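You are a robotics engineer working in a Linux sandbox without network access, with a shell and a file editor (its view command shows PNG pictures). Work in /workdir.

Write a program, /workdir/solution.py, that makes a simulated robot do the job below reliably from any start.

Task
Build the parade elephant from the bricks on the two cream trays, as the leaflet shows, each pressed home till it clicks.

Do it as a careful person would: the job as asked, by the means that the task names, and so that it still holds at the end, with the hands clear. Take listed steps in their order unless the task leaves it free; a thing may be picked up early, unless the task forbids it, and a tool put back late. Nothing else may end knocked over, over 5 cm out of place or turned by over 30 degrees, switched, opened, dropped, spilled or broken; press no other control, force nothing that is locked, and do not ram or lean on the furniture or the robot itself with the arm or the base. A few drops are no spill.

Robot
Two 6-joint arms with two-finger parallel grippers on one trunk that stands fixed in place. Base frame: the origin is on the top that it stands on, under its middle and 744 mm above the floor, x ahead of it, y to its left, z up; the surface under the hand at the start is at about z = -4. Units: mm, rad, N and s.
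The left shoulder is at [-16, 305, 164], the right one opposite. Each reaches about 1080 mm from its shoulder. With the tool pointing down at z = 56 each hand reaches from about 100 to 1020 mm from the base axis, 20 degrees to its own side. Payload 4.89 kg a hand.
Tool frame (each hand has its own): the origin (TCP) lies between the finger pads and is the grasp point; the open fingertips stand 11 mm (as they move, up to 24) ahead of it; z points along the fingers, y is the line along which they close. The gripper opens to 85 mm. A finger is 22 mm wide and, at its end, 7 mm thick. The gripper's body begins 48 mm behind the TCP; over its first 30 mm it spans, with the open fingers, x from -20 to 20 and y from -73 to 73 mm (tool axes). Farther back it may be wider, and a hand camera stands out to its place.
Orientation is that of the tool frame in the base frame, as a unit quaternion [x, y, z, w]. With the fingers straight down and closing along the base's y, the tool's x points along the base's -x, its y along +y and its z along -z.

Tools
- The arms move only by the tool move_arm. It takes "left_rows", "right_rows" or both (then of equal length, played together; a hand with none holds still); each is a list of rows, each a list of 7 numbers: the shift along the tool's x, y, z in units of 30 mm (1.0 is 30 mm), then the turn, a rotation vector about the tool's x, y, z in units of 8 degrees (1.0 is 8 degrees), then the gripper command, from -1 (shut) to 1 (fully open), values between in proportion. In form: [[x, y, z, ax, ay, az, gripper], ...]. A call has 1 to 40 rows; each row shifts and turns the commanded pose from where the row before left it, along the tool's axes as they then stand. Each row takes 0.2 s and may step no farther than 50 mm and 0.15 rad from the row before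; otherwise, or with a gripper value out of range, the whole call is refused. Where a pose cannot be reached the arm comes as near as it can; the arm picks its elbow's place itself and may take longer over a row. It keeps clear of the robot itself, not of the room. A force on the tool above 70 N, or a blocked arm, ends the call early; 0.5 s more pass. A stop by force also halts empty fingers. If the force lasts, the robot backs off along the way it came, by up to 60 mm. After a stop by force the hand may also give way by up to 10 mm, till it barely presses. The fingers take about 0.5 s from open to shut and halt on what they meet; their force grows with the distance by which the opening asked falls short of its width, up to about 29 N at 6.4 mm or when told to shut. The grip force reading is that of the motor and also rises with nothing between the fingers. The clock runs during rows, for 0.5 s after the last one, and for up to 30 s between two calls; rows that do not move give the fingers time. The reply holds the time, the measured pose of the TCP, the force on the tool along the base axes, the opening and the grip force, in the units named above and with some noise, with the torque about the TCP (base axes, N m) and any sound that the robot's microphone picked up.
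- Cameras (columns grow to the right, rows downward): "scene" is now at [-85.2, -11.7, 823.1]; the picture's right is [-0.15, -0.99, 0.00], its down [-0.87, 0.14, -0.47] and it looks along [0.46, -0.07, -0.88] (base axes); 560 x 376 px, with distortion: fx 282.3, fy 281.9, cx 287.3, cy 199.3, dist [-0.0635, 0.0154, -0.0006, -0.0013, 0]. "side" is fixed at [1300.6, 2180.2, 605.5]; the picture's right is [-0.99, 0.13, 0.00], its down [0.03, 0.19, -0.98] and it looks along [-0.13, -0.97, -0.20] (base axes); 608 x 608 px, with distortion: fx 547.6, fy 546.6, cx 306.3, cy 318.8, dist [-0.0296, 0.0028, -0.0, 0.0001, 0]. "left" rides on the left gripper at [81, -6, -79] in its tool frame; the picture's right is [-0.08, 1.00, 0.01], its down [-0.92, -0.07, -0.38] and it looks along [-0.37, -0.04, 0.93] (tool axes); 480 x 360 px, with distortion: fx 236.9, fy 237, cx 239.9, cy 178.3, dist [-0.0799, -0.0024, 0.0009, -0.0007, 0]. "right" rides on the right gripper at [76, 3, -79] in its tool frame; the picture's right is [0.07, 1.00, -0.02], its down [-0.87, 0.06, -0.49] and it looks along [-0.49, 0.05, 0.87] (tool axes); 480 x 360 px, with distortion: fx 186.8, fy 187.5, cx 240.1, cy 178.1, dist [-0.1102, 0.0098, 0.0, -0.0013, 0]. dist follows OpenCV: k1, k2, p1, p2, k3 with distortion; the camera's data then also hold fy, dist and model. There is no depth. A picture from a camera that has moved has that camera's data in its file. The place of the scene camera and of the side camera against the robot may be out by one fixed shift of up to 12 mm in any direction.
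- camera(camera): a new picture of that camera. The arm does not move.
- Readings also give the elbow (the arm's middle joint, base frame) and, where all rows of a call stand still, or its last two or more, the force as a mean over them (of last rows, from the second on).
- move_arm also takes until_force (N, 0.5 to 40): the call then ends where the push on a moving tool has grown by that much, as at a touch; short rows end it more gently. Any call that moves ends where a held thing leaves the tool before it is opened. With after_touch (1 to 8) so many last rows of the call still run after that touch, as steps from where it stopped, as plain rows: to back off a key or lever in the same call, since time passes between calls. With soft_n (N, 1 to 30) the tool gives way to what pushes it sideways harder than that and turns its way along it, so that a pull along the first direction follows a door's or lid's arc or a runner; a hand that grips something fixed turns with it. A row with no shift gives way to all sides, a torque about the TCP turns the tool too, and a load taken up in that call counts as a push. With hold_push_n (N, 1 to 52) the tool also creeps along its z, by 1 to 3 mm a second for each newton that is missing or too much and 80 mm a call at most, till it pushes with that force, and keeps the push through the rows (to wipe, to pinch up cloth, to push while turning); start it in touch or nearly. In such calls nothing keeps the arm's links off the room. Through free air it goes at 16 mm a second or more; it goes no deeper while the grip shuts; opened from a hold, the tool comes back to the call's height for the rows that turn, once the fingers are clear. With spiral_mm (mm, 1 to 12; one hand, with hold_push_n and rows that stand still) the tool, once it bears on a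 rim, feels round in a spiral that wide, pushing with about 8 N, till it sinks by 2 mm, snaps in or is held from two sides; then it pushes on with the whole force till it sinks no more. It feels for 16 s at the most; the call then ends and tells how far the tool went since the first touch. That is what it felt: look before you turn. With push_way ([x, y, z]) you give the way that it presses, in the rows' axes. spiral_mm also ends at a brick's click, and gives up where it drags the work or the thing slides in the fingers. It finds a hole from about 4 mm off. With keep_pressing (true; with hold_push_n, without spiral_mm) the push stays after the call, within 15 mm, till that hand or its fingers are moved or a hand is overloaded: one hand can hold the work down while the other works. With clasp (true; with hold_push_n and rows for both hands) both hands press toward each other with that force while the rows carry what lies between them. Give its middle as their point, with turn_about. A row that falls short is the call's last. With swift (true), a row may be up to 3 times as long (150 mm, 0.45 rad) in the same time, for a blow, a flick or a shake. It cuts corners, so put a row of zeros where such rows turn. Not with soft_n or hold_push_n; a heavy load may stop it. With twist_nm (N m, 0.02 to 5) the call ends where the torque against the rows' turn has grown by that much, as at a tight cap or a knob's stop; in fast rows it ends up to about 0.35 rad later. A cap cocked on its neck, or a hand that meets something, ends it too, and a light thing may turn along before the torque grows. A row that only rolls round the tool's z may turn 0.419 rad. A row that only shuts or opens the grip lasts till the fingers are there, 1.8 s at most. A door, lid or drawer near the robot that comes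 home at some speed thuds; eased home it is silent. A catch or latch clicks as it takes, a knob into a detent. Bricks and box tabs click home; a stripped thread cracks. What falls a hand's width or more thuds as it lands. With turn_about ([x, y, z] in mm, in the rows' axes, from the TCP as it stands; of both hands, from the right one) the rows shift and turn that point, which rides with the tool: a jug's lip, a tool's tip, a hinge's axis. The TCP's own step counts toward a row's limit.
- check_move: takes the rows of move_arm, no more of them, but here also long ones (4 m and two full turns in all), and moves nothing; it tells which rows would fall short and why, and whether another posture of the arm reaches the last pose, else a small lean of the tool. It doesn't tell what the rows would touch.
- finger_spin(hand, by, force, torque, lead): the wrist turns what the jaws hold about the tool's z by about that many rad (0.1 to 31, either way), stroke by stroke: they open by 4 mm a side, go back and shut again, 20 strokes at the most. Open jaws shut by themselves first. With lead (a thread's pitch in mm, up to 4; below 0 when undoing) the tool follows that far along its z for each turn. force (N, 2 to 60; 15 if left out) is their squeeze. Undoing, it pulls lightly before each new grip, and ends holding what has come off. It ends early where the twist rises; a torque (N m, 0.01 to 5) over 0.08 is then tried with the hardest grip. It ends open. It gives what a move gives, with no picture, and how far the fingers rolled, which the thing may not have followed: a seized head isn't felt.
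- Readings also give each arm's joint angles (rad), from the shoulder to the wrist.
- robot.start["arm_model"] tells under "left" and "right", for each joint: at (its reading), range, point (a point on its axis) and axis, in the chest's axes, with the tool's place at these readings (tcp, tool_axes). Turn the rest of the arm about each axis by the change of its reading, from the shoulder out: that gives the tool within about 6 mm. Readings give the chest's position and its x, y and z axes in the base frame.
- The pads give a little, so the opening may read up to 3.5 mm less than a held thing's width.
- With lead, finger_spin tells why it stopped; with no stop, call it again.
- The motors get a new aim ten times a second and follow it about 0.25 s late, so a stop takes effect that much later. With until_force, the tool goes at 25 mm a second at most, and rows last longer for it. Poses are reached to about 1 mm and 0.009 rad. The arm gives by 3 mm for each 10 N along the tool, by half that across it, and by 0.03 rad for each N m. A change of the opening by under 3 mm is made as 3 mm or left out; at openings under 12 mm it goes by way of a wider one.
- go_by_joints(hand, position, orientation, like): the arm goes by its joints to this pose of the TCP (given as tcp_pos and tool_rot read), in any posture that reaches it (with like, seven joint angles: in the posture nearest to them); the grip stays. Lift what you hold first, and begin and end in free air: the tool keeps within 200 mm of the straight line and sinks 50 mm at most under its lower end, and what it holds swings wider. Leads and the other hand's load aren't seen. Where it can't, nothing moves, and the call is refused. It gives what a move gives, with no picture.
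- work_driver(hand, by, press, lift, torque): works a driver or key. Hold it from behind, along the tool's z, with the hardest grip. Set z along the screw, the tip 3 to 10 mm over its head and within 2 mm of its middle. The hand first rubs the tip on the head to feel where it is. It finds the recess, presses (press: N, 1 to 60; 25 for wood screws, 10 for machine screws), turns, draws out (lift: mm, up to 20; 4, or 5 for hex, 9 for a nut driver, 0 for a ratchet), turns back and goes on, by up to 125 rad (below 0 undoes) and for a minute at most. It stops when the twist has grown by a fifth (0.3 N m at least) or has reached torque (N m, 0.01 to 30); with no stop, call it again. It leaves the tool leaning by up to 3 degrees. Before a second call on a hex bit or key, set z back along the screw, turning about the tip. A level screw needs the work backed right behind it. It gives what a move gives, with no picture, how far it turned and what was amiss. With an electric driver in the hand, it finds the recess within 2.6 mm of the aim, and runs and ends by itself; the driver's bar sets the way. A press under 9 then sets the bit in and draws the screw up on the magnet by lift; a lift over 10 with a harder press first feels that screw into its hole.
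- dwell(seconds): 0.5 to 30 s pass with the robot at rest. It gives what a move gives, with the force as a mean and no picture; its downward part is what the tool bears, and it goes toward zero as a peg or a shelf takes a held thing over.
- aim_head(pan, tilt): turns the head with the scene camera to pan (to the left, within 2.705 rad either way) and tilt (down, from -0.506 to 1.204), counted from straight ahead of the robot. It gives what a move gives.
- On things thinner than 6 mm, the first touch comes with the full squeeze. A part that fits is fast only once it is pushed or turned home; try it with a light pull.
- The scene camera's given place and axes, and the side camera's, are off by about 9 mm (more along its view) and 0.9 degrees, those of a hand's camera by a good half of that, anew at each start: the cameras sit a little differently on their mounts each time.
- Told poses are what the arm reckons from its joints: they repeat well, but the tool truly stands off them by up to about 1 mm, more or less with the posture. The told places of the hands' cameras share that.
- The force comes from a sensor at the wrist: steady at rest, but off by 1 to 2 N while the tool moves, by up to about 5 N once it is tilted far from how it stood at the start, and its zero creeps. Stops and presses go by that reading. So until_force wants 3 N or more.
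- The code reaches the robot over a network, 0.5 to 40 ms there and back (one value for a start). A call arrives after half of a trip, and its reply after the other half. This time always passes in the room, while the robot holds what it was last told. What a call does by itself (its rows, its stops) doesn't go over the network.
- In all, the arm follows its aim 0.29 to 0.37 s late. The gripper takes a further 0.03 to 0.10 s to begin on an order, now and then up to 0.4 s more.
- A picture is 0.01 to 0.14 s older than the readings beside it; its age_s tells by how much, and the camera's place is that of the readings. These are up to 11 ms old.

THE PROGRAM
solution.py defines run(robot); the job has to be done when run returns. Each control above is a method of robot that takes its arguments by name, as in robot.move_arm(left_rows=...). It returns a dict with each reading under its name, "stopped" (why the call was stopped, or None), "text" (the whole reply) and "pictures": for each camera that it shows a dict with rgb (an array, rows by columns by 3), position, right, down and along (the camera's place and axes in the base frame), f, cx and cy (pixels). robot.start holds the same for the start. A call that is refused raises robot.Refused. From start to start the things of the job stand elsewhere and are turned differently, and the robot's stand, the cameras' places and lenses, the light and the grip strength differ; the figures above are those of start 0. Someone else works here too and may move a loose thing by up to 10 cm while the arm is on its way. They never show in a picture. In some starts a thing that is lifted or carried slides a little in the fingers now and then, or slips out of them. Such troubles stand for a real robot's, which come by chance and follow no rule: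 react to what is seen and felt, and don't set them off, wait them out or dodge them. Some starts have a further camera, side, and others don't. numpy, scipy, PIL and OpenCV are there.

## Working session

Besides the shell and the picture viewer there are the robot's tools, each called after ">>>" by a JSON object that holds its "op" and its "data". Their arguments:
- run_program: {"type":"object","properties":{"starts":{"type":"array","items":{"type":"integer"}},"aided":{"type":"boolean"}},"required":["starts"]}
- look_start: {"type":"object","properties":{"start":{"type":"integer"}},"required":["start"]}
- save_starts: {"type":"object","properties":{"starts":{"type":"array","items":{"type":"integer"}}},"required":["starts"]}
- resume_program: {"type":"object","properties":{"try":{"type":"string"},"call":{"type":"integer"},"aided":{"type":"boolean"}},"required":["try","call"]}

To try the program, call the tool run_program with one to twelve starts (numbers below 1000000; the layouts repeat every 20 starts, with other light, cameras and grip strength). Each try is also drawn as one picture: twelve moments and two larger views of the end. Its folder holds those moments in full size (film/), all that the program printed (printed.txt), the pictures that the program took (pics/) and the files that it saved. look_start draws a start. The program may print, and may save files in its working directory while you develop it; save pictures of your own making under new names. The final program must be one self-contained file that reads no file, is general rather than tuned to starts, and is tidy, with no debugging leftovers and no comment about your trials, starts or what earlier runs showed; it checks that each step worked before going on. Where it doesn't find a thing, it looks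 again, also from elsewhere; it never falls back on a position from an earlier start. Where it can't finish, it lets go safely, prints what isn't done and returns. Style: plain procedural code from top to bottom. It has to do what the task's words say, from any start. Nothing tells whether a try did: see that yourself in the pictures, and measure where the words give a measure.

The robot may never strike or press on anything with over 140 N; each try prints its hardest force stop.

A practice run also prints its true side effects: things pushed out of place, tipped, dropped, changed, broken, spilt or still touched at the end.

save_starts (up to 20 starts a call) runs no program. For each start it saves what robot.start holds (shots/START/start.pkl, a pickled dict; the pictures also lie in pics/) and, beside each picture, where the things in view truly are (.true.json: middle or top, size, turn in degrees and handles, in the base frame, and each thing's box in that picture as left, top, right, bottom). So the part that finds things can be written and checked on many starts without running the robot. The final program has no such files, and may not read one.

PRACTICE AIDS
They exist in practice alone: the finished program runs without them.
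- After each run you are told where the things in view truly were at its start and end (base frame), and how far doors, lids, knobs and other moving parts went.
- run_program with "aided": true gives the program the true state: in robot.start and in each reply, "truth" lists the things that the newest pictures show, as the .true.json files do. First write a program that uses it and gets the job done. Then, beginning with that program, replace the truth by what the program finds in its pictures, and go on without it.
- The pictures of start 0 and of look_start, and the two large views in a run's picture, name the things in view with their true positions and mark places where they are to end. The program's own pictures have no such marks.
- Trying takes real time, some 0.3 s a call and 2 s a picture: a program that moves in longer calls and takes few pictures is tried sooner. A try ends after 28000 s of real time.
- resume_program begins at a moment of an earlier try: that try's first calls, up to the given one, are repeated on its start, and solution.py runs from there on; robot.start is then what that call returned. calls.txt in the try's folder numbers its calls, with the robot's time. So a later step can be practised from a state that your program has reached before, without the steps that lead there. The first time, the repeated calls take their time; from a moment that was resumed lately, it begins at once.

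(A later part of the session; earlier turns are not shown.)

>>> {"op": "run_program", "data": {"starts": [27,30,34,37,38,41], "aided": true}}

```text
start 27: the program ran to its end; ended at 1243 s after 801 calls; force stops 0; side effects: none; picture: runs/038_start27/film.png
truly, at the start (base frame, mm): green base plate middle [230.0, -61.0, 5.0], turned 5.0 degrees; grey two-by-two brick middle [289.0, -395.0, 16.0], turned -4.0 degrees; grey two-by-two brick middle [212.0, -291.0, 16.0], turned 30.0 degrees; grey two-by-two brick middle [449.0, 179.0, 16.0], turned 168.0 degrees; grey two-by-two brick middle [239.0, -420.0, 16.0], turned 103.0 degrees; grey two-by-two brick middle [352.0, -390.0, 16.0], turned 88.0 degrees; grey two-by-two brick middle [314.0, 255.0, 16.0], turned -52.0 degrees; grey two-by-six brick middle [366.0, -269.0, 16.0], turned -137.0 degrees; grey two-by-two brick middle [109.0, 173.0, 12.0], turned 47.0 degrees; red two-by-four brick middle [280.0, -221.0, 16.0], turned 95.0 degrees; grey two-by-two sloped brick middle [247.0, 248.0, 16.0], turned -20.0 degrees; grey two-by-four brick middle [361.0, 307.0, 16.0], turned -122.0 degrees; pink two-by-two sloped brick middle [427.0, 272.0, 16.0], turned 144.0 degrees; pink two-by-two sloped brick middle [427.0, 352.0, 16.0], turned 35.0 degrees; grey two-by-two sloped brick middle [238.0, 140.0, 16.0], turned -90.0 degrees; yellow two-by-two brick middle [222.0, -349.0, 16.0], turned -91.0 degrees
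truly, at the end (base frame, mm): green base plate middle [232.0, -61.0, 5.0], turned 5.0 degrees; grey two-by-two brick middle [184.0, -65.0, 37.0], turned 5.0 degrees; grey two-by-two brick middle [296.0, -56.0, 37.0], turned 5.0 degrees; grey two-by-two brick middle [184.0, -65.0, 18.0], turned 5.0 degrees; grey two-by-two brick middle [248.0, -59.0, 37.0], turned 95.0 degrees; grey two-by-two brick middle [296.0, -56.0, 18.0], turned 95.0 degrees; grey two-by-two brick middle [248.0, -60.0, 18.0], turned -85.0 degrees; grey two-by-six brick middle [216.0, -62.0, 57.0], turned -175.0 degrees; grey two-by-two brick middle [296.0, -56.0, 57.0], turned 95.0 degrees; red two-by-four brick middle [216.0, -62.0, 76.0], turned -85.0 degrees; grey two-by-two sloped brick middle [184.0, -65.0, 76.0], turned -175.0 degrees; grey two-by-four brick middle [280.0, -57.0, 76.0], turned -175.0 degrees; pink two-by-two sloped brick middle [265.0, -74.0, 95.0], turned -85.0 degrees; pink two-by-two sloped brick middle [262.0, -42.0, 95.0], turned 95.0 degrees; grey two-by-two sloped brick middle [296.0, -56.0, 95.0], turned 5.0 degrees; yellow two-by-two brick middle [216.0, -62.0, 95.0], turned 5.0 degrees
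The elephant is built.

start 30: the program ran to its end; ended at 1343 s after 761 calls; force stops 0; side effects: none; picture: runs/038_start30/film.png
truly, at the start (base frame, mm): green base plate middle [391.0, -33.0, -3.0], turned -164.0 degrees; grey two-by-two brick middle [298.0, 279.0, 7.0], turned -130.0 degrees; grey two-by-two brick middle [434.0, -168.0, 7.0], turned 11.0 degrees; grey two-by-two brick middle [283.0, -207.0, 7.0], turned 27.0 degrees; grey two-by-two brick middle [390.0, 238.0, 7.0], turned -161.0 degrees; grey two-by-two brick middle [488.0, -173.0, 7.0], turned -85.0 degrees; grey two-by-two brick middle [359.0, -337.0, 7.0], turned -76.0 degrees; grey two-by-six brick middle [434.0, -342.0, 7.0], turned 36.0 degrees; grey two-by-two brick middle [153.0, 115.0, 3.0], turned -135.0 degrees; red two-by-four brick middle [430.0, 295.0, 7.0], turned 19.0 degrees; grey two-by-two sloped brick middle [434.0, 159.0, 7.0], turned 66.0 degrees; grey two-by-four brick middle [360.0, -186.0, 7.0], turned 111.0 degrees; pink two-by-two sloped brick middle [499.0, -246.0, 7.0], turned -173.0 degrees; pink two-by-two sloped brick middle [355.0, 195.0, 7.0], turned 139.0 degrees; grey two-by-two sloped brick middle [472.0, 243.0, 7.0], turned 128.0 degrees; yellow two-by-two brick middle [263.0, 330.0, 7.0], turned 60.0 degrees
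truly, at the end (base frame, mm): green base plate middle [395.0, -30.0, -3.0], turned -164.0 degrees; grey two-by-two brick middle [349.0, -43.0, 29.0], turned -74.0 degrees; grey two-by-two brick middle [349.0, -43.0, 10.0], turned 16.0 degrees; grey two-by-two brick middle [410.0, -26.0, 29.0], turned 16.0 degrees; grey two-by-two brick middle [410.0, -26.0, 10.0], turned -164.0 degrees; grey two-by-two brick middle [456.0, -12.0, 10.0], turned -74.0 degrees; grey two-by-two brick middle [456.0, -12.0, 48.0], turned -74.0 degrees; grey two-by-six brick middle [380.0, -34.0, 48.0], turned 16.0 degrees; grey two-by-two brick middle [456.0, -12.0, 29.0], turned -164.0 degrees; red two-by-four brick middle [380.0, -34.0, 67.0], turned -74.0 degrees; grey two-by-two sloped brick middle [456.0, -12.0, 87.0], turned 16.0 degrees; grey two-by-four brick middle [441.0, -17.0, 67.0], turned -164.0 degrees; pink two-by-two sloped brick middle [421.0, -6.0, 87.0], turned 106.0 degrees; pink two-by-two sloped brick middle [430.0, -36.0, 87.0], turned -74.0 degrees; grey two-by-two sloped brick middle [349.0, -43.0, 67.0], turned -164.0 degrees; yellow two-by-two brick middle [380.0, -34.0, 87.0], turned 106.0 degrees
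The elephant is built.

start 34: the program ran to its end; ended at 1362 s after 795 calls; force stops 0; side effects: none; picture: runs/038_start34/film.png
truly, at the start (base frame, mm): green base plate middle [390.0, -33.0, 4.0], turned -122.0 degrees; grey two-by-two brick middle [268.0, -412.0, 15.0], turned 115.0 degrees; grey two-by-two brick middle [314.0, -391.0, 15.0], turned -155.0 degrees; grey two-by-two brick middle [211.0, 167.0, 15.0], turned -23.0 degrees; grey two-by-two brick middle [376.0, 277.0, 15.0], turned -94.0 degrees; grey two-by-two brick middle [352.0, 209.0, 15.0], turned 133.0 degrees; grey two-by-two brick middle [399.0, -344.0, 15.0], turned -117.0 degrees; grey two-by-six brick middle [423.0, -231.0, 15.0], turned -124.0 degrees; grey two-by-two brick middle [271.0, 292.0, 15.0], turned 136.0 degrees; red two-by-four brick middle [328.0, 326.0, 15.0], turned 145.0 degrees; grey two-by-two sloped brick middle [366.0, -213.0, 15.0], turned -171.0 degrees; grey two-by-four brick middle [309.0, -207.0, 15.0], turned 96.0 degrees; pink two-by-two sloped brick middle [320.0, 167.0, 15.0], turned -8.0 degrees; pink two-by-two sloped brick middle [233.0, -274.0, 15.0], turned -158.0 degrees; grey two-by-two sloped brick middle [255.0, 364.0, 15.0], turned -178.0 degrees; yellow two-by-two brick middle [186.0, 241.0, 15.0], turned 109.0 degrees
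truly, at the end (base frame, mm): green base plate middle [393.0, -34.0, 4.0], turned -122.0 degrees; grey two-by-two brick middle [402.0, -21.0, 36.0], turned 148.0 degrees; grey two-by-two brick middle [368.0, -75.0, 36.0], turned -122.0 degrees; grey two-by-two brick middle [427.0, 20.0, 55.0], turned -122.0 degrees; grey two-by-two brick middle [368.0, -75.0, 17.0], turned 148.0 degrees; grey two-by-two brick middle [402.0, -21.0, 17.0], turned -32.0 degrees; grey two-by-two brick middle [427.0, 20.0, 17.0], turned -32.0 degrees; grey two-by-six brick middle [385.0, -48.0, 55.0], turned -122.0 degrees; grey two-by-two brick middle [427.0, 20.0, 36.0], turned 58.0 degrees; red two-by-four brick middle [385.0, -48.0, 75.0], turned 148.0 degrees; grey two-by-two sloped brick middle [427.0, 20.0, 94.0], turned 58.0 degrees; grey two-by-four brick middle [419.0, 7.0, 75.0], turned -122.0 degrees; pink two-by-two sloped brick middle [424.0, -15.0, 94.0], turned -32.0 degrees; pink two-by-two sloped brick middle [397.0, 1.0, 94.0], turned 148.0 degrees; grey two-by-two sloped brick middle [368.0, -75.0, 75.0], turned -122.0 degrees; yellow two-by-two brick middle [385.0, -48.0, 94.0], turned -32.0 degrees
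The elephant is built.

start 37: the program ran to its end; ended at 1328 s after 767 calls; force stops 0; side effects: none; picture: runs/038_start37/film.png
truly, at the start (base frame, mm): green base plate middle [281.0, 21.0, -1.0], turned -104.0 degrees; grey two-by-two brick middle [411.0, 252.0, 10.0], turned 3.0 degrees; grey two-by-two brick middle [276.0, -360.0, 10.0], turned 152.0 degrees; grey two-by-two brick middle [377.0, -258.0, 10.0], turned 171.0 degrees; grey two-by-two brick middle [246.0, 391.0, 10.0], turned -160.0 degrees; grey two-by-two brick middle [266.0, -282.0, 10.0], turned -4.0 degrees; grey two-by-two brick middle [411.0, 408.0, 10.0], turned 119.0 degrees; grey two-by-six brick middle [412.0, -172.0, 10.0], turned 28.0 degrees; grey two-by-two brick middle [51.0, 168.0, 6.0], turned -6.0 degrees; red two-by-four brick middle [359.0, 319.0, 10.0], turned -83.0 degrees; grey two-by-two sloped brick middle [254.0, 237.0, 10.0], turned -148.0 degrees; grey two-by-four brick middle [384.0, -343.0, 10.0], turned 6.0 degrees; pink two-by-two sloped brick middle [282.0, 307.0, 10.0], turned -103.0 degrees; pink two-by-two sloped brick middle [244.0, -201.0, 10.0], turned 85.0 degrees; grey two-by-two sloped brick middle [306.0, -194.0, 10.0], turned 159.0 degrees; yellow two-by-two brick middle [414.0, 350.0, 10.0], turned -94.0 degrees
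truly, at the end (base frame, mm): green base plate middle [281.0, 23.0, -1.0], turned -104.0 degrees; grey two-by-two brick middle [285.0, 38.0, 12.0], turned -104.0 degrees; grey two-by-two brick middle [270.0, -24.0, 31.0], turned 166.0 degrees; grey two-by-two brick middle [270.0, -24.0, 12.0], turned -104.0 degrees; grey two-by-two brick middle [297.0, 85.0, 31.0], turned -14.0 degrees; grey two-by-two brick middle [285.0, 38.0, 31.0], turned 76.0 degrees; grey two-by-two brick middle [297.0, 85.0, 12.0], turned 76.0 degrees; grey two-by-six brick middle [278.0, 7.0, 50.0], turned 76.0 degrees; grey two-by-two brick middle [297.0, 85.0, 50.0], turned -104.0 degrees; red two-by-four brick middle [278.0, 7.0, 70.0], turned -14.0 degrees; grey two-by-two sloped brick middle [297.0, 85.0, 89.0], turned 76.0 degrees; grey two-by-four brick middle [293.0, 70.0, 70.0], turned 76.0 degrees; pink two-by-two sloped brick middle [305.0, 50.0, 89.0], turned -14.0 degrees; pink two-by-two sloped brick middle [274.0, 58.0, 89.0], turned 166.0 degrees; grey two-by-two sloped brick middle [270.0, -24.0, 70.0], turned -104.0 degrees; yellow two-by-two brick middle [278.0, 7.0, 89.0], turned 166.0 degrees
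The elephant is built.

start 38: the program ran to its end; ended at 2191 s after 1416 calls; force stops 0; side effects: none; picture: runs/038_start38/film.png
truly, at the start (base frame, mm): green base plate middle [270.0, -9.0, 3.0], turned 139.0 degrees; grey two-by-two brick middle [315.0, 147.0, 13.0], turned -158.0 degrees; grey two-by-two brick middle [198.0, -197.0, 13.0], turned 85.0 degrees; grey two-by-two brick middle [283.0, -398.0, 13.0], turned 154.0 degrees; grey two-by-two brick middle [230.0, 160.0, 13.0], turned -16.0 degrees; grey two-by-two brick middle [176.0, -381.0, 13.0], turned -41.0 degrees; grey two-by-two brick middle [388.0, -177.0, 13.0], turned -10.0 degrees; grey two-by-six brick middle [306.0, -198.0, 13.0], turned 86.0 degrees; grey two-by-two brick middle [54.0, 166.0, 9.0], turned 24.0 degrees; red two-by-four brick middle [341.0, 355.0, 13.0], turned 78.0 degrees; grey two-by-two sloped brick middle [394.0, 321.0, 13.0], turned 26.0 degrees; grey two-by-four brick middle [357.0, -337.0, 13.0], turned 21.0 degrees; pink two-by-two sloped brick middle [240.0, 297.0, 13.0], turned -72.0 degrees; pink two-by-two sloped brick middle [399.0, 146.0, 13.0], turned -138.0 degrees; grey two-by-two sloped brick middle [178.0, -284.0, 13.0], turned 150.0 degrees; yellow two-by-two brick middle [260.0, 360.0, 13.0], turned -99.0 degrees
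truly, at the end (base frame, mm): green base plate middle [271.0, -9.0, 3.0], turned 141.0 degrees; grey two-by-two brick middle [308.0, -39.0, 16.0], turned -129.0 degrees; grey two-by-two brick middle [308.0, -39.0, 35.0], turned 51.0 degrees; grey two-by-two brick middle [259.0, 1.0, 16.0], turned 51.0 degrees; grey two-by-two brick middle [221.0, 31.0, 16.0], turned -39.0 degrees; grey two-by-two brick middle [259.0, 1.0, 35.0], turned -128.0 degrees; grey two-by-two brick middle [307.0, -204.0, 36.0], turned -70.0 degrees; grey two-by-six brick middle [306.0, -198.0, 13.0], turned 86.0 degrees; grey two-by-two brick middle [221.0, 31.0, 35.0], turned -39.0 degrees; red two-by-four brick middle [341.0, 355.0, 13.0], turned 78.0 degrees; grey two-by-two sloped brick middle [394.0, 321.0, 13.0], turned 26.0 degrees; grey two-by-four brick middle [357.0, -337.0, 13.0], turned 21.0 degrees; pink two-by-two sloped brick middle [240.0, 297.0, 13.0], turned -72.0 degrees; pink two-by-two sloped brick middle [399.0, 146.0, 13.0], turned -138.0 degrees; grey two-by-two sloped brick middle [178.0, -284.0, 13.0], turned 150.0 degrees; yellow two-by-two brick middle [276.0, 228.0, 13.0], turned -90.0 degrees
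Stopped: no grey 2x2 could be taken.  Not done: grey 2x2 (step 4), grey 2x6 (step 4), red 2x4 (step 5), grey 2x4 (step 6), grey slope (step 6), pink slope (step 7), pink slope (step 7), yellow 2x2 (step 8), grey slope (step 8), orange plate (step 9), red plate (step 9).

start 41: the program ran to its end; ended at 1353 s after 875 calls; force stops 0; side effects: none; picture: runs/038_start41/film.png
truly, at the start (base frame, mm): green base plate middle [320.0, -35.0, -1.0], turned 154.0 degrees; grey two-by-two brick middle [332.0, -389.0, 9.0], turned -147.0 degrees; grey two-by-two brick middle [331.0, 129.0, 9.0], turned 13.0 degrees; grey two-by-two brick middle [347.0, 300.0, 9.0], turned 146.0 degrees; grey two-by-two brick middle [231.0, 267.0, 9.0], turned -19.0 degrees; grey two-by-two brick middle [357.0, -288.0, 9.0], turned -158.0 degrees; grey two-by-two brick middle [297.0, -304.0, 9.0], turned -37.0 degrees; grey two-by-six brick middle [479.0, -218.0, 9.0], turned 21.0 degrees; grey two-by-two brick middle [151.0, 198.0, 5.0], turned 54.0 degrees; red two-by-four brick middle [484.0, -367.0, 9.0], turned 152.0 degrees; grey two-by-two sloped brick middle [279.0, 321.0, 9.0], turned -75.0 degrees; grey two-by-four brick middle [412.0, 197.0, 9.0], turned -118.0 degrees; pink two-by-two sloped brick middle [321.0, 212.0, 9.0], turned 98.0 degrees; pink two-by-two sloped brick middle [414.0, 336.0, 9.0], turned 82.0 degrees; grey two-by-two sloped brick middle [403.0, -371.0, 9.0], turned -130.0 degrees; yellow two-by-two brick middle [487.0, -310.0, 9.0], turned -123.0 degrees
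truly, at the end (base frame, mm): green base plate middle [328.0, -40.0, -1.0], turned 146.0 degrees; grey two-by-two brick middle [368.0, -67.0, 11.0], turned 146.0 degrees; grey two-by-two brick middle [368.0, -67.0, 31.0], turned 56.0 degrees; grey two-by-two brick middle [275.0, -5.0, 11.0], turned 146.0 degrees; grey two-by-two brick middle [275.0, -5.0, 31.0], turned -34.0 degrees; grey two-by-two brick middle [315.0, -31.0, 31.0], turned 146.0 degrees; grey two-by-two brick middle [315.0, -31.0, 11.0], turned -34.0 degrees; grey two-by-six brick middle [341.0, -49.0, 50.0], turned -34.0 degrees; grey two-by-two brick middle [275.0, -5.0, 50.0], turned 56.0 degrees; red two-by-four brick middle [341.0, -49.0, 69.0], turned -124.0 degrees; grey two-by-two sloped brick middle [368.0, -67.0, 69.0], turned -34.0 degrees; grey two-by-four brick middle [288.0, -14.0, 69.0], turned 146.0 degrees; pink two-by-two sloped brick middle [292.0, -36.0, 88.0], turned -124.0 degrees; pink two-by-two sloped brick middle [310.0, -9.0, 88.0], turned 56.0 degrees; grey two-by-two sloped brick middle [275.0, -5.0, 88.0], turned 146.0 degrees; yellow two-by-two brick middle [341.0, -49.0, 88.0], turned 146.0 degrees
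The elephant is built.
```

```bash
cd /workdir; python3 dev/clean.py && python3 - <<'E'
import solution, dis, builtins, types
def walk(c):
    for i in dis.get_instructions(c):
        if i.opname in('LOAD_GLOBAL','LOAD_NAME') and not hasattr(solution,i.argval) and not hasattr(builtins,i.argval): print('UNDEFINED',c.co_name,i.argval)
    for k in c.co_consts:
        if isinstance(k,types.CodeType): walk(k)
walk(compile(open('solution.py').read(),'s','exec')); print('checked')
E
grep -n "truth\|pickle\|def before" solution.py; awk '/^def lengthened/,/^def cells_near/' solution.py; awk '/^def find_parts/,/^# ---/' solution.py; awk '/^def recognise/,/^def inspect/' solution.py; md5sum solution.py; cp -r dev dev_bak39; cp solution.py dev_bak39/solution_clean.py
```

```text
1489 lines, longest 120
checked
def lengthened(views, found):
    """What was found, or the longer brick of which it is only a piece."""
    colour, nx, ny = KINDS[found['kind']][:3]
    readings = [found]
    for kind, (other, length, *_) in KINDS.items():
        if other == colour and length > nx and found['pose'][2, 2] > 0.99:
            shifts = (np.arange(length - nx + 1) - (length - nx) / 2) * PITCH
            for turn, shift in itertools.product((0, 90) if nx == ny else (0,), shifts):
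                guess = found['pose'] @ frame(turn=(0, 0, turn)) @ frame((shift, 0, 0))
                pose, likeness = fit(views, alone(kind), guess)
                readings.append({'kind': kind, 'pose': pose, 'likeness': likeness})
    return max(readings, key=lambda reading: reading['likeness'] + 0.06 * KINDS[reading['kind']][1])


def cells_near(points, margin):
def find_parts(scene, evidence, odds, wanted):
    """The likeliest places of the wanted parts, by colour and size; the large ones are sought first."""
    parts, left = [], np.ones(GRID.shape[:2])
    for kind in sorted({look_alikes(kind)[0] for kind in wanted}, key=lambda kind: (-KINDS[kind][1], kind)):
        colour, nx, ny = KINDS[kind][:3]
        count = sum(other in look_alikes(kind) for other in wanted)
        seen = sum(cells_near(corners_of(part), -8) for part in scene['loose']
                   if part['likeness'] and part['kind'] == kind and nx > ny)
        for score, spot, yaw in best_rectangles(evidence[colour] * left, nx * PITCH + 2, ny * PITCH + 2, count,
                                                odds + 0.25 * seen):
            if score > 0.1:
                parts.append(presumed(scene, kind, spot, yaw))
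                left[cells_near(corners_of(parts[-1]), 4)] = 0
                odds = odds - cells_near(corners_of(parts[-1]), 12) * 0.3
    return parts


# ---------------------------------------------------------------- moving an arm
def recognise(scene, views, part, least):
    """Brings a part up to date from close views; two views also find it on top of another part."""
    middle = middle_of(part['kind'], part['pose'])[:2]
    best = {'likeness': 0.0}
    for lift in (0, BRICK + STUD_HEIGHT, THIN + STUD_HEIGHT) if len(views) > 1 else (0,):
        found = identify(views, look_alikes(part['kind']), (*middle, floor_at(scene, middle) + lift))
        if found['likeness'] > least:
            found = lengthened(views, found)
        if found['likeness'] > max(least, best['likeness']) and stands_apart(scene, found, part):
            best = found
        if best['likeness'] > 0.75:
            break
    part.update(best)


def inspect(scene, arm, part):
6f93b2bddc3e57b16e2170ba4e43752d  solution.py
```

```bash
cd /workdir && md5sum solution.py dev_bak39/solution_clean.py && ls -d runs/03[89]* runs/04* 2>/dev/null
```

```text
6f93b2bddc3e57b16e2170ba4e43752d  solution.py
6f93b2bddc3e57b16e2170ba4e43752d  dev_bak39/solution_clean.py
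runs/038_start27
runs/038_start30
runs/038_start34
runs/038_start37
runs/038_start38
runs/038_start41
```

>>> {"op": "run_program", "data": {"starts": [119,200,201,202,203,204,205,206,207,208,209]}}

```text
start 119: the program ran to its end; ended at 1001 s after 593 calls; force stops 0; side effects: none; picture: runs/039_start119/film.png
truly, at the start (base frame, mm): green base plate middle [285.0, -109.0, 4.0], turned 78.0 degrees; grey two-by-two brick middle [267.0, -466.0, 15.0], turned -147.0 degrees; grey two-by-two brick middle [481.0, 129.0, 15.0], turned -112.0 degrees; grey two-by-two brick middle [374.0, 43.0, 15.0], turned -26.0 degrees; grey two-by-two brick middle [401.0, -337.0, 15.0], turned -98.0 degrees; grey two-by-two brick middle [264.0, 243.0, 15.0], turned -104.0 degrees; grey two-by-six brick middle [341.0, -316.0, 15.0], turned 96.0 degrees; grey two-by-two brick middle [100.0, 104.0, 11.0], turned 50.0 degrees; red two-by-four brick middle [263.0, -311.0, 15.0], turned -120.0 degrees; grey two-by-two sloped brick middle [345.0, 99.0, 15.0], turned 42.0 degrees; grey two-by-four brick middle [459.0, 222.0, 15.0], turned 62.0 degrees; pink two-by-two sloped brick middle [330.0, 195.0, 15.0], turned 24.0 degrees; pink two-by-two sloped brick middle [342.0, -439.0, 15.0], turned 91.0 degrees; grey two-by-two sloped brick middle [192.0, -418.0, 15.0], turned -150.0 degrees; yellow two-by-two brick middle [460.0, 65.0, 15.0], turned -66.0 degrees; orange two-by-four building plate middle [405.0, -262.0, 8.0], turned 175.0 degrees
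truly, at the end (base frame, mm): green base plate middle [286.0, -112.0, 4.0], turned 77.0 degrees; grey two-by-two brick middle [275.0, -159.0, 36.0], turned -103.0 degrees; grey two-by-two brick middle [275.0, -159.0, 17.0], turned 167.0 degrees; grey two-by-two brick middle [301.0, -50.0, 36.0], turned -103.0 degrees; grey two-by-two brick middle [301.0, -50.0, 17.0], turned -103.0 degrees; grey two-by-two brick middle [290.0, -96.0, 17.0], turned -13.0 degrees; grey two-by-two brick middle [290.0, -96.0, 36.0], turned 167.0 degrees; grey two-by-six brick middle [282.0, -128.0, 55.0], turned -103.0 degrees; grey two-by-two brick middle [301.0, -50.0, 55.0], turned -13.0 degrees; red two-by-four brick middle [282.0, -128.0, 75.0], turned 167.0 degrees; grey two-by-two sloped brick middle [275.0, -159.0, 75.0], turned -103.0 degrees; grey two-by-four brick middle [297.0, -65.0, 75.0], turned -103.0 degrees; pink two-by-two sloped brick middle [278.0, -77.0, 94.0], turned 167.0 degrees; pink two-by-two sloped brick middle [309.0, -85.0, 94.0], turned -14.0 degrees; grey two-by-two sloped brick middle [301.0, -50.0, 94.0], turned 76.0 degrees; yellow two-by-two brick middle [282.0, -128.0, 94.0], turned 167.0 degrees
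The elephant is built.

start 200: the program ran to its end; ended at 977 s after 623 calls; force stops 0; side effects: none; picture: runs/039_start200/film.png
truly, at the start (base frame, mm): green base plate middle [304.0, -105.0, 1.0], turned -11.0 degrees; grey two-by-two brick middle [223.0, 271.0, 12.0], turned 7.0 degrees; grey two-by-two brick middle [436.0, 178.0, 12.0], turned 153.0 degrees; grey two-by-two brick middle [203.0, -395.0, 12.0], turned -5.0 degrees; grey two-by-two brick middle [363.0, 72.0, 12.0], turned -31.0 degrees; grey two-by-two brick middle [431.0, -382.0, 12.0], turned 32.0 degrees; grey two-by-two brick middle [341.0, 289.0, 12.0], turned -154.0 degrees; grey two-by-six brick middle [379.0, -464.0, 12.0], turned 112.0 degrees; grey two-by-two brick middle [42.0, 73.0, 8.0], turned -4.0 degrees; red two-by-four brick middle [335.0, -281.0, 12.0], turned 37.0 degrees; grey two-by-two sloped brick middle [217.0, -317.0, 12.0], turned -179.0 degrees; grey two-by-four brick middle [434.0, 263.0, 12.0], turned -174.0 degrees; pink two-by-two sloped brick middle [242.0, -434.0, 12.0], turned -135.0 degrees; pink two-by-two sloped brick middle [361.0, -352.0, 12.0], turned -4.0 degrees; grey two-by-two sloped brick middle [237.0, 131.0, 12.0], turned 128.0 degrees; yellow two-by-two brick middle [351.0, 147.0, 12.0], turned -8.0 degrees
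truly, at the end (base frame, mm): green base plate middle [303.0, -107.0, 1.0], turned -12.0 degrees; grey two-by-two brick middle [288.0, -104.0, 33.0], turned -12.0 degrees; grey two-by-two brick middle [350.0, -117.0, 14.0], turned 168.0 degrees; grey two-by-two brick middle [241.0, -94.0, 33.0], turned -12.0 degrees; grey two-by-two brick middle [241.0, -94.0, 14.0], turned -102.0 degrees; grey two-by-two brick middle [288.0, -104.0, 14.0], turned -12.0 degrees; grey two-by-two brick middle [350.0, -117.0, 33.0], turned -102.0 degrees; grey two-by-six brick middle [319.0, -110.0, 53.0], turned 168.0 degrees; grey two-by-two brick middle [241.0, -94.0, 53.0], turned 78.0 degrees; red two-by-four brick middle [319.0, -110.0, 72.0], turned 78.0 degrees; grey two-by-two sloped brick middle [241.0, -94.0, 91.0], turned 168.0 degrees; grey two-by-four brick middle [257.0, -97.0, 72.0], turned 168.0 degrees; pink two-by-two sloped brick middle [269.0, -116.0, 91.0], turned -102.0 degrees; pink two-by-two sloped brick middle [276.0, -85.0, 91.0], turned 78.0 degrees; grey two-by-two sloped brick middle [350.0, -117.0, 72.0], turned -12.0 degrees; yellow two-by-two brick middle [319.0, -110.0, 91.0], turned -102.0 degrees
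The elephant is built.

start 201: the program ran to its end; ended at 966 s after 604 calls; force stops 0; side effects: none; picture: runs/039_start201/film.png
truly, at the start (base frame, mm): green base plate middle [320.0, -35.0, -1.0], turned 154.0 degrees; grey two-by-two brick middle [332.0, -389.0, 9.0], turned -147.0 degrees; grey two-by-two brick middle [331.0, 129.0, 9.0], turned 13.0 degrees; grey two-by-two brick middle [347.0, 300.0, 9.0], turned 146.0 degrees; grey two-by-two brick middle [231.0, 267.0, 9.0], turned -19.0 degrees; grey two-by-two brick middle [357.0, -288.0, 9.0], turned -158.0 degrees; grey two-by-two brick middle [297.0, -304.0, 9.0], turned -37.0 degrees; grey two-by-six brick middle [479.0, -218.0, 9.0], turned 21.0 degrees; grey two-by-two brick middle [150.0, 198.0, 5.0], turned 54.0 degrees; red two-by-four brick middle [484.0, -367.0, 9.0], turned 152.0 degrees; grey two-by-two sloped brick middle [279.0, 322.0, 9.0], turned -75.0 degrees; grey two-by-four brick middle [412.0, 197.0, 9.0], turned -118.0 degrees; pink two-by-two sloped brick middle [321.0, 212.0, 9.0], turned 98.0 degrees; pink two-by-two sloped brick middle [414.0, 336.0, 9.0], turned 82.0 degrees; grey two-by-two sloped brick middle [403.0, -371.0, 9.0], turned -130.0 degrees; yellow two-by-two brick middle [487.0, -310.0, 9.0], turned -123.0 degrees
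truly, at the end (base frame, mm): green base plate middle [261.0, -36.0, -1.0], turned 155.0 degrees; grey two-by-two brick middle [305.0, -56.0, 11.0], turned 155.0 degrees; grey two-by-two brick middle [247.0, -29.0, 31.0], turned 64.0 degrees; grey two-by-two brick middle [305.0, -56.0, 31.0], turned 155.0 degrees; grey two-by-two brick middle [204.0, -8.0, 31.0], turned -25.0 degrees; grey two-by-two brick middle [247.0, -29.0, 11.0], turned 155.0 degrees; grey two-by-two brick middle [204.0, -9.0, 11.0], turned -25.0 degrees; grey two-by-six brick middle [276.0, -43.0, 50.0], turned -25.0 degrees; grey two-by-two brick middle [204.0, -8.0, 50.0], turned 64.0 degrees; red two-by-four brick middle [276.0, -43.0, 69.0], turned -115.0 degrees; grey two-by-two sloped brick middle [305.0, -56.0, 69.0], turned -25.0 degrees; grey two-by-four brick middle [218.0, -15.0, 69.0], turned 155.0 degrees; pink two-by-two sloped brick middle [226.0, -37.0, 88.0], turned -115.0 degrees; pink two-by-two sloped brick middle [240.0, -8.0, 88.0], turned 65.0 degrees; grey two-by-two sloped brick middle [204.0, -8.0, 88.0], turned 155.0 degrees; yellow two-by-two brick middle [276.0, -43.0, 88.0], turned -115.0 degrees
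The elephant is built.

start 202: the program ran to its end; ended at 925 s after 608 calls; force stops 0; side effects: none; picture: runs/039_start202/film.png
truly, at the start (base frame, mm): green base plate middle [422.0, -17.0, 2.0], turned -31.0 degrees; grey two-by-two brick middle [268.0, -277.0, 13.0], turned 92.0 degrees; grey two-by-two brick middle [341.0, -343.0, 13.0], turned 155.0 degrees; grey two-by-two brick middle [378.0, -284.0, 13.0], turned 160.0 degrees; grey two-by-two brick middle [454.0, 180.0, 13.0], turned 42.0 degrees; grey two-by-two brick middle [325.0, 195.0, 13.0], turned 64.0 degrees; grey two-by-two brick middle [480.0, 141.0, 13.0], turned -139.0 degrees; grey two-by-six brick middle [344.0, -204.0, 13.0], turned 87.0 degrees; grey two-by-two brick middle [231.0, 250.0, 9.0], turned 153.0 degrees; red two-by-four brick middle [492.0, 308.0, 13.0], turned -112.0 degrees; grey two-by-two sloped brick middle [228.0, -183.0, 13.0], turned 170.0 degrees; grey two-by-four brick middle [393.0, -215.0, 13.0], turned -92.0 degrees; pink two-by-two sloped brick middle [444.0, 368.0, 13.0], turned 148.0 degrees; pink two-by-two sloped brick middle [381.0, 187.0, 13.0], turned -94.0 degrees; grey two-by-two sloped brick middle [204.0, -281.0, 13.0], turned 172.0 degrees; yellow two-by-two brick middle [527.0, 268.0, 13.0], turned 142.0 degrees
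truly, at the end (base frame, mm): green base plate middle [426.0, -13.0, 2.0], turned -31.0 degrees; grey two-by-two brick middle [371.0, 20.0, 34.0], turned 59.0 degrees; grey two-by-two brick middle [467.0, -38.0, 34.0], turned 149.0 degrees; grey two-by-two brick middle [371.0, 20.0, 15.0], turned 149.0 degrees; grey two-by-two brick middle [412.0, -5.0, 15.0], turned -31.0 degrees; grey two-by-two brick middle [412.0, -5.0, 34.0], turned 59.0 degrees; grey two-by-two brick middle [467.0, -38.0, 15.0], turned -121.0 degrees; grey two-by-six brick middle [439.0, -22.0, 53.0], turned -31.0 degrees; grey two-by-two brick middle [371.0, 20.0, 53.0], turned 149.0 degrees; red two-by-four brick middle [439.0, -21.0, 73.0], turned 59.0 degrees; grey two-by-two sloped brick middle [371.0, 20.0, 92.0], turned 149.0 degrees; grey two-by-four brick middle [385.0, 12.0, 73.0], turned 149.0 degrees; pink two-by-two sloped brick middle [407.0, 17.0, 92.0], turned 59.0 degrees; pink two-by-two sloped brick middle [390.0, -10.0, 92.0], turned -121.0 degrees; grey two-by-two sloped brick middle [467.0, -38.0, 73.0], turned -31.0 degrees; yellow two-by-two brick middle [439.0, -21.0, 92.0], turned 149.0 degrees
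The elephant is built.

start 203: the program ran to its end; ended at 913 s after 673 calls; force stops 0; side effects: none; picture: runs/039_start203/film.png
truly, at the start (base frame, mm): green base plate middle [383.0, -132.0, -3.0], turned 178.0 degrees; grey two-by-two brick middle [356.0, 217.0, 8.0], turned 58.0 degrees; grey two-by-two brick middle [479.0, 47.0, 8.0], turned -25.0 degrees; grey two-by-two brick middle [280.0, -375.0, 8.0], turned -70.0 degrees; grey two-by-two brick middle [374.0, 288.0, 8.0], turned -10.0 degrees; grey two-by-two brick middle [331.0, -408.0, 8.0], turned -77.0 degrees; grey two-by-two brick middle [380.0, 93.0, 8.0], turned 141.0 degrees; grey two-by-six brick middle [364.0, -283.0, 8.0], turned 84.0 degrees; grey two-by-two brick middle [199.0, 113.0, 4.0], turned -110.0 degrees; red two-by-four brick middle [396.0, -405.0, 8.0], turned -156.0 degrees; grey two-by-two sloped brick middle [241.0, -434.0, 8.0], turned -40.0 degrees; grey two-by-four brick middle [487.0, 232.0, 8.0], turned -84.0 degrees; pink two-by-two sloped brick middle [514.0, 139.0, 8.0], turned 175.0 degrees; pink two-by-two sloped brick middle [335.0, -465.0, 8.0], turned -103.0 degrees; grey two-by-two sloped brick middle [428.0, -261.0, 8.0], turned -114.0 degrees; yellow two-by-two brick middle [331.0, 121.0, 8.0], turned 133.0 degrees
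truly, at the end (base frame, mm): green base plate middle [387.0, -131.0, -3.0], turned 178.0 degrees; grey two-by-two brick middle [339.0, -129.0, 29.0], turned 88.0 degrees; grey two-by-two brick middle [339.0, -129.0, 10.0], turned -2.0 degrees; grey two-by-two brick middle [451.0, -134.0, 29.0], turned -2.0 degrees; grey two-by-two brick middle [451.0, -134.0, 10.0], turned -92.0 degrees; grey two-by-two brick middle [403.0, -132.0, 29.0], turned -92.0 degrees; grey two-by-two brick middle [403.0, -132.0, 10.0], turned 178.0 degrees; grey two-by-six brick middle [371.0, -131.0, 49.0], turned -2.0 degrees; grey two-by-two brick middle [451.0, -134.0, 49.0], turned -92.0 degrees; red two-by-four brick middle [371.0, -131.0, 68.0], turned -92.0 degrees; grey two-by-two sloped brick middle [339.0, -129.0, 68.0], turned 178.0 degrees; grey two-by-four brick middle [435.0, -133.0, 68.0], turned -2.0 degrees; pink two-by-two sloped brick middle [420.0, -117.0, 87.0], turned 88.0 degrees; pink two-by-two sloped brick middle [418.0, -148.0, 87.0], turned -92.0 degrees; grey two-by-two sloped brick middle [451.0, -134.0, 87.0], turned -2.0 degrees; yellow two-by-two brick middle [371.0, -131.0, 87.0], turned 88.0 degrees
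The elephant is built.

start 204: the program ran to its end; ended at 880 s after 524 calls; force stops 0; side effects: none; picture: runs/039_start204/film.png
truly, at the start (base frame, mm): green base plate middle [380.0, 28.0, 2.0], turned 27.0 degrees; grey two-by-two brick middle [401.0, -209.0, 12.0], turned 87.0 degrees; grey two-by-two brick middle [430.0, -131.0, 12.0], turned 33.0 degrees; grey two-by-two brick middle [472.0, 357.0, 12.0], turned 142.0 degrees; grey two-by-two brick middle [456.0, 309.0, 12.0], turned 156.0 degrees; grey two-by-two brick middle [306.0, 402.0, 12.0], turned -106.0 degrees; grey two-by-two brick middle [280.0, -186.0, 12.0], turned -108.0 degrees; grey two-by-six brick middle [368.0, -131.0, 12.0], turned 92.0 degrees; grey two-by-two brick middle [197.0, 162.0, 8.0], turned -87.0 degrees; red two-by-four brick middle [319.0, -127.0, 12.0], turned -90.0 degrees; grey two-by-two sloped brick middle [393.0, 239.0, 12.0], turned 62.0 degrees; grey two-by-four brick middle [457.0, 214.0, 12.0], turned -93.0 degrees; pink two-by-two sloped brick middle [262.0, -309.0, 12.0], turned -177.0 degrees; pink two-by-two sloped brick middle [422.0, 391.0, 12.0], turned 79.0 degrees; grey two-by-two sloped brick middle [346.0, 300.0, 12.0], turned -24.0 degrees; yellow two-by-two brick middle [253.0, -139.0, 12.0], turned 11.0 degrees
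truly, at the end (base frame, mm): green base plate middle [380.0, 28.0, 2.0], turned 27.0 degrees; grey two-by-two brick middle [338.0, 7.0, 34.0], turned 116.0 degrees; grey two-by-two brick middle [438.0, 57.0, 14.0], turned 27.0 degrees; grey two-by-two brick middle [338.0, 7.0, 14.0], turned 117.0 degrees; grey two-by-two brick middle [395.0, 36.0, 14.0], turned -153.0 degrees; grey two-by-two brick middle [395.0, 36.0, 34.0], turned -63.0 degrees; grey two-by-two brick middle [438.0, 57.0, 34.0], turned -153.0 degrees; grey two-by-six brick middle [366.0, 21.0, 53.0], turned -153.0 degrees; grey two-by-two brick middle [438.0, 57.0, 53.0], turned -64.0 degrees; red two-by-four brick middle [366.0, 21.0, 72.0], turned -63.0 degrees; grey two-by-two sloped brick middle [338.0, 7.0, 72.0], turned -153.0 degrees; grey two-by-four brick middle [423.0, 50.0, 72.0], turned -153.0 degrees; pink two-by-two sloped brick middle [402.0, 57.0, 91.0], turned 117.0 degrees; pink two-by-two sloped brick middle [416.0, 28.0, 91.0], turned -63.0 degrees; grey two-by-two sloped brick middle [438.0, 57.0, 91.0], turned 26.0 degrees; yellow two-by-two brick middle [366.0, 21.0, 91.0], turned 27.0 degrees
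The elephant is built.

start 205: the program ran to its end; ended at 948 s after 543 calls; force stops 0; side effects: none; picture: runs/039_start205/film.png
truly, at the start (base frame, mm): green base plate middle [332.0, -113.0, -1.0], turned 105.0 degrees; grey two-by-two brick middle [243.0, 280.0, 9.0], turned 19.0 degrees; grey two-by-two brick middle [451.0, -444.0, 9.0], turned -116.0 degrees; grey two-by-two brick middle [250.0, -257.0, 9.0], turned -1.0 degrees; grey two-by-two brick middle [365.0, 175.0, 9.0], turned -108.0 degrees; grey two-by-two brick middle [444.0, -277.0, 9.0], turned -22.0 degrees; grey two-by-two brick middle [446.0, 244.0, 9.0], turned 127.0 degrees; grey two-by-six brick middle [378.0, -278.0, 9.0], turned -89.0 degrees; grey two-by-two brick middle [101.0, 111.0, 5.0], turned -137.0 degrees; red two-by-four brick middle [436.0, 181.0, 9.0], turned 141.0 degrees; grey two-by-two sloped brick middle [334.0, -449.0, 9.0], turned -136.0 degrees; grey two-by-four brick middle [293.0, -288.0, 9.0], turned -129.0 degrees; pink two-by-two sloped brick middle [227.0, 219.0, 9.0], turned -96.0 degrees; pink two-by-two sloped brick middle [299.0, 83.0, 9.0], turned 94.0 degrees; grey two-by-two sloped brick middle [347.0, 118.0, 9.0], turned 71.0 degrees; yellow two-by-two brick middle [248.0, -381.0, 9.0], turned 5.0 degrees
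truly, at the end (base frame, mm): green base plate middle [336.0, -113.0, -1.0], turned 105.0 degrees; grey two-by-two brick middle [320.0, -51.0, 31.0], turned 15.0 degrees; grey two-by-two brick middle [349.0, -159.0, 11.0], turned 15.0 degrees; grey two-by-two brick middle [332.0, -97.0, 31.0], turned 15.0 degrees; grey two-by-two brick middle [349.0, -159.0, 31.0], turned -165.0 degrees; grey two-by-two brick middle [320.0, -51.0, 11.0], turned 105.0 degrees; grey two-by-two brick middle [332.0, -97.0, 11.0], turned 15.0 degrees; grey two-by-six brick middle [341.0, -128.0, 50.0], turned 105.0 degrees; grey two-by-two brick middle [320.0, -51.0, 50.0], turned -165.0 degrees; red two-by-four brick middle [341.0, -128.0, 69.0], turned -165.0 degrees; grey two-by-two sloped brick middle [320.0, -51.0, 88.0], turned 105.0 degrees; grey two-by-four brick middle [324.0, -66.0, 69.0], turned -75.0 degrees; pink two-by-two sloped brick middle [313.0, -86.0, 88.0], turned -165.0 degrees; pink two-by-two sloped brick middle [344.0, -78.0, 88.0], turned 15.0 degrees; grey two-by-two sloped brick middle [349.0, -159.0, 69.0], turned -75.0 degrees; yellow two-by-two brick middle [341.0, -128.0, 88.0], turned 105.0 degrees
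The elephant is built.

start 206: the program ran to its end; ended at 1053 s after 612 calls; force stops 0; side effects: none; picture: runs/039_start206/film.png
truly, at the start (base frame, mm): green base plate middle [283.0, -33.0, 5.0], turned 172.0 degrees; grey two-by-two brick middle [166.0, 135.0, 16.0], turned 79.0 degrees; grey two-by-two brick middle [186.0, 301.0, 16.0], turned -150.0 degrees; grey two-by-two brick middle [247.0, 200.0, 16.0], turned -79.0 degrees; grey two-by-two brick middle [313.0, 204.0, 16.0], turned 130.0 degrees; grey two-by-two brick middle [407.0, -388.0, 16.0], turned 21.0 degrees; grey two-by-two brick middle [228.0, -378.0, 16.0], turned -77.0 degrees; grey two-by-six brick middle [363.0, -237.0, 16.0], turned 152.0 degrees; grey two-by-two brick middle [79.0, 250.0, 12.0], turned 162.0 degrees; red two-by-four brick middle [218.0, -265.0, 16.0], turned 11.0 degrees; grey two-by-two sloped brick middle [265.0, 290.0, 16.0], turned -2.0 degrees; grey two-by-four brick middle [359.0, 327.0, 16.0], turned -161.0 degrees; pink two-by-two sloped brick middle [216.0, -330.0, 16.0], turned -106.0 degrees; pink two-by-two sloped brick middle [408.0, -312.0, 16.0], turned 127.0 degrees; grey two-by-two sloped brick middle [321.0, -396.0, 16.0], turned 86.0 degrees; yellow two-by-two brick middle [191.0, 246.0, 16.0], turned -71.0 degrees
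truly, at the end (base frame, mm): green base plate middle [283.0, -31.0, 5.0], turned 170.0 degrees; grey two-by-two brick middle [220.0, -21.0, 37.0], turned 80.0 degrees; grey two-by-two brick middle [330.0, -39.0, 37.0], turned -100.0 degrees; grey two-by-two brick middle [220.0, -21.0, 18.0], turned -100.0 degrees; grey two-by-two brick middle [267.0, -29.0, 18.0], turned 80.0 degrees; grey two-by-two brick middle [330.0, -39.0, 18.0], turned -10.0 degrees; grey two-by-two brick middle [267.0, -29.0, 37.0], turned -100.0 degrees; grey two-by-six brick middle [298.0, -34.0, 56.0], turned 170.0 degrees; grey two-by-two brick middle [220.0, -21.0, 56.0], turned 81.0 degrees; red two-by-four brick middle [298.0, -34.0, 76.0], turned 80.0 degrees; grey two-by-two sloped brick middle [220.0, -21.0, 95.0], turned 170.0 degrees; grey two-by-four brick middle [235.0, -23.0, 76.0], turned 170.0 degrees; pink two-by-two sloped brick middle [249.0, -42.0, 95.0], turned -100.0 degrees; pink two-by-two sloped brick middle [254.0, -10.0, 95.0], turned 80.0 degrees; grey two-by-two sloped brick middle [330.0, -39.0, 76.0], turned -10.0 degrees; yellow two-by-two brick middle [298.0, -34.0, 95.0], turned -99.0 degrees
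The elephant is built.

start 207: the program ran to its end; ended at 1052 s after 637 calls; force stops 0; side effects: none; picture: runs/039_start207/film.png
truly, at the start (base frame, mm): green base plate middle [230.0, -61.0, 5.0], turned 5.0 degrees; grey two-by-two brick middle [289.0, -395.0, 16.0], turned -4.0 degrees; grey two-by-two brick middle [212.0, -291.0, 16.0], turned 30.0 degrees; grey two-by-two brick middle [449.0, 180.0, 16.0], turned 168.0 degrees; grey two-by-two brick middle [239.0, -420.0, 16.0], turned 103.0 degrees; grey two-by-two brick middle [352.0, -390.0, 16.0], turned 88.0 degrees; grey two-by-two brick middle [314.0, 255.0, 16.0], turned -52.0 degrees; grey two-by-six brick middle [366.0, -269.0, 16.0], turned -137.0 degrees; grey two-by-two brick middle [109.0, 173.0, 12.0], turned 47.0 degrees; red two-by-four brick middle [281.0, -221.0, 16.0], turned 95.0 degrees; grey two-by-two sloped brick middle [247.0, 248.0, 16.0], turned -20.0 degrees; grey two-by-four brick middle [361.0, 307.0, 16.0], turned -122.0 degrees; pink two-by-two sloped brick middle [427.0, 272.0, 16.0], turned 144.0 degrees; pink two-by-two sloped brick middle [426.0, 352.0, 16.0], turned 35.0 degrees; grey two-by-two sloped brick middle [237.0, 140.0, 16.0], turned -90.0 degrees; yellow two-by-two brick middle [222.0, -349.0, 16.0], turned -91.0 degrees
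truly, at the end (base frame, mm): green base plate middle [232.0, -63.0, 5.0], turned 2.0 degrees; grey two-by-two brick middle [296.0, -61.0, 18.0], turned 2.0 degrees; grey two-by-two brick middle [297.0, -61.0, 37.0], turned 2.0 degrees; grey two-by-two brick middle [185.0, -64.0, 18.0], turned -178.0 degrees; grey two-by-two brick middle [185.0, -64.0, 37.0], turned 92.0 degrees; grey two-by-two brick middle [249.0, -62.0, 18.0], turned 92.0 degrees; grey two-by-two brick middle [249.0, -62.0, 37.0], turned -88.0 degrees; grey two-by-six brick middle [217.0, -63.0, 57.0], turned -178.0 degrees; grey two-by-two brick middle [297.0, -61.0, 57.0], turned 92.0 degrees; red two-by-four brick middle [217.0, -63.0, 76.0], turned -88.0 degrees; grey two-by-two sloped brick middle [185.0, -64.0, 76.0], turned -178.0 degrees; grey two-by-four brick middle [281.0, -61.0, 76.0], turned -178.0 degrees; pink two-by-two sloped brick middle [264.0, -46.0, 95.0], turned 91.0 degrees; pink two-by-two sloped brick middle [265.0, -78.0, 95.0], turned -88.0 degrees; grey two-by-two sloped brick middle [297.0, -61.0, 95.0], turned 2.0 degrees; yellow two-by-two brick middle [217.0, -63.0, 95.0], turned 92.0 degrees
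The elephant is built.

start 208: the program ran to its end; ended at 855 s after 506 calls; force stops 0; side effects: none; picture: runs/039_start208/film.png
truly, at the start (base frame, mm): green base plate middle [438.0, -3.0, 3.0], turned -73.0 degrees; grey two-by-two brick middle [298.0, 347.0, 14.0], turned 9.0 degrees; grey two-by-two brick middle [218.0, -241.0, 14.0], turned -144.0 degrees; grey two-by-two brick middle [222.0, -175.0, 14.0], turned 94.0 degrees; grey two-by-two brick middle [496.0, 275.0, 14.0], turned -61.0 degrees; grey two-by-two brick middle [411.0, -193.0, 14.0], turned 131.0 degrees; grey two-by-two brick middle [371.0, 280.0, 14.0], turned -31.0 degrees; grey two-by-six brick middle [359.0, -195.0, 14.0], turned 85.0 degrees; grey two-by-two brick middle [196.0, 156.0, 10.0], turned 146.0 degrees; red two-by-four brick middle [462.0, 214.0, 14.0], turned -114.0 degrees; grey two-by-two sloped brick middle [394.0, 188.0, 14.0], turned -147.0 degrees; grey two-by-four brick middle [289.0, -180.0, 14.0], turned -61.0 degrees; pink two-by-two sloped brick middle [364.0, -290.0, 14.0], turned -32.0 degrees; pink two-by-two sloped brick middle [429.0, 322.0, 14.0], turned 117.0 degrees; grey two-by-two sloped brick middle [488.0, 363.0, 14.0], turned -106.0 degrees; yellow two-by-two brick middle [420.0, -299.0, 14.0], turned -83.0 degrees
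truly, at the end (base frame, mm): green base plate middle [440.0, -3.0, 3.0], turned -73.0 degrees; grey two-by-two brick middle [454.0, -49.0, 35.0], turned -73.0 degrees; grey two-by-two brick middle [421.0, 58.0, 35.0], turned -73.0 degrees; grey two-by-two brick middle [435.0, 13.0, 35.0], turned -163.0 degrees; grey two-by-two brick middle [454.0, -49.0, 16.0], turned -163.0 degrees; grey two-by-two brick middle [435.0, 12.0, 16.0], turned -163.0 degrees; grey two-by-two brick middle [421.0, 58.0, 16.0], turned -73.0 degrees; grey two-by-six brick middle [444.0, -18.0, 54.0], turned 107.0 degrees; grey two-by-two brick middle [421.0, 58.0, 54.0], turned 107.0 degrees; red two-by-four brick middle [445.0, -18.0, 74.0], turned -163.0 degrees; grey two-by-two sloped brick middle [422.0, 58.0, 93.0], turned 107.0 degrees; grey two-by-four brick middle [426.0, 43.0, 74.0], turned 107.0 degrees; pink two-by-two sloped brick middle [415.0, 23.0, 93.0], turned -163.0 degrees; pink two-by-two sloped brick middle [446.0, 32.0, 93.0], turned 17.0 degrees; grey two-by-two sloped brick middle [454.0, -49.0, 74.0], turned -73.0 degrees; yellow two-by-two brick middle [445.0, -18.0, 93.0], turned 17.0 degrees
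The elephant is built.

start 209: the program ran to its end; ended at 1170 s after 663 calls; force stops 0; side effects: none; picture: runs/039_start209/film.png
truly, at the start (base frame, mm): green base plate middle [257.0, -2.0, -1.0], turned 35.0 degrees; grey two-by-two brick middle [377.0, 359.0, 10.0], turned 28.0 degrees; grey two-by-two brick middle [444.0, -280.0, 10.0], turned -60.0 degrees; grey two-by-two brick middle [238.0, -170.0, 10.0], turned -81.0 degrees; grey two-by-two brick middle [290.0, 362.0, 10.0], turned 41.0 degrees; grey two-by-two brick middle [410.0, 175.0, 10.0], turned -72.0 degrees; grey two-by-two brick middle [321.0, 197.0, 10.0], turned 0.0 degrees; grey two-by-six brick middle [350.0, -378.0, 10.0], turned -168.0 degrees; grey two-by-two brick middle [132.0, 206.0, 6.0], turned -95.0 degrees; red two-by-four brick middle [443.0, 345.0, 10.0], turned 90.0 degrees; grey two-by-two sloped brick middle [232.0, -355.0, 10.0], turned 74.0 degrees; grey two-by-four brick middle [242.0, -254.0, 10.0], turned -66.0 degrees; pink two-by-two sloped brick middle [413.0, -180.0, 10.0], turned 128.0 degrees; pink two-by-two sloped brick middle [360.0, 253.0, 10.0], turned 166.0 degrees; grey two-by-two sloped brick middle [212.0, 276.0, 10.0], turned -3.0 degrees; yellow two-by-two brick middle [376.0, -253.0, 10.0], turned 19.0 degrees
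truly, at the end (base frame, mm): green base plate middle [262.0, -1.0, -1.0], turned 36.0 degrees; grey two-by-two brick middle [314.0, 36.0, 12.0], turned 36.0 degrees; grey two-by-two brick middle [223.0, -29.0, 12.0], turned -54.0 degrees; grey two-by-two brick middle [314.0, 36.0, 31.0], turned 36.0 degrees; grey two-by-two brick middle [275.0, 8.0, 31.0], turned 36.0 degrees; grey two-by-two brick middle [275.0, 8.0, 12.0], turned 36.0 degrees; grey two-by-two brick middle [223.0, -29.0, 31.0], turned -144.0 degrees; grey two-by-six brick middle [249.0, -11.0, 51.0], turned -144.0 degrees; grey two-by-two brick middle [314.0, 36.0, 51.0], turned -54.0 degrees; red two-by-four brick middle [249.0, -11.0, 70.0], turned 125.0 degrees; grey two-by-two sloped brick middle [223.0, -29.0, 70.0], turned -144.0 degrees; grey two-by-four brick middle [301.0, 27.0, 70.0], turned 36.0 degrees; pink two-by-two sloped brick middle [279.0, 30.0, 89.0], turned 126.0 degrees; pink two-by-two sloped brick middle [297.0, 4.0, 89.0], turned -54.0 degrees; grey two-by-two sloped brick middle [314.0, 36.0, 89.0], turned 36.0 degrees; yellow two-by-two brick middle [249.0, -11.0, 89.0], turned 36.0 degrees
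The elephant is built.
```

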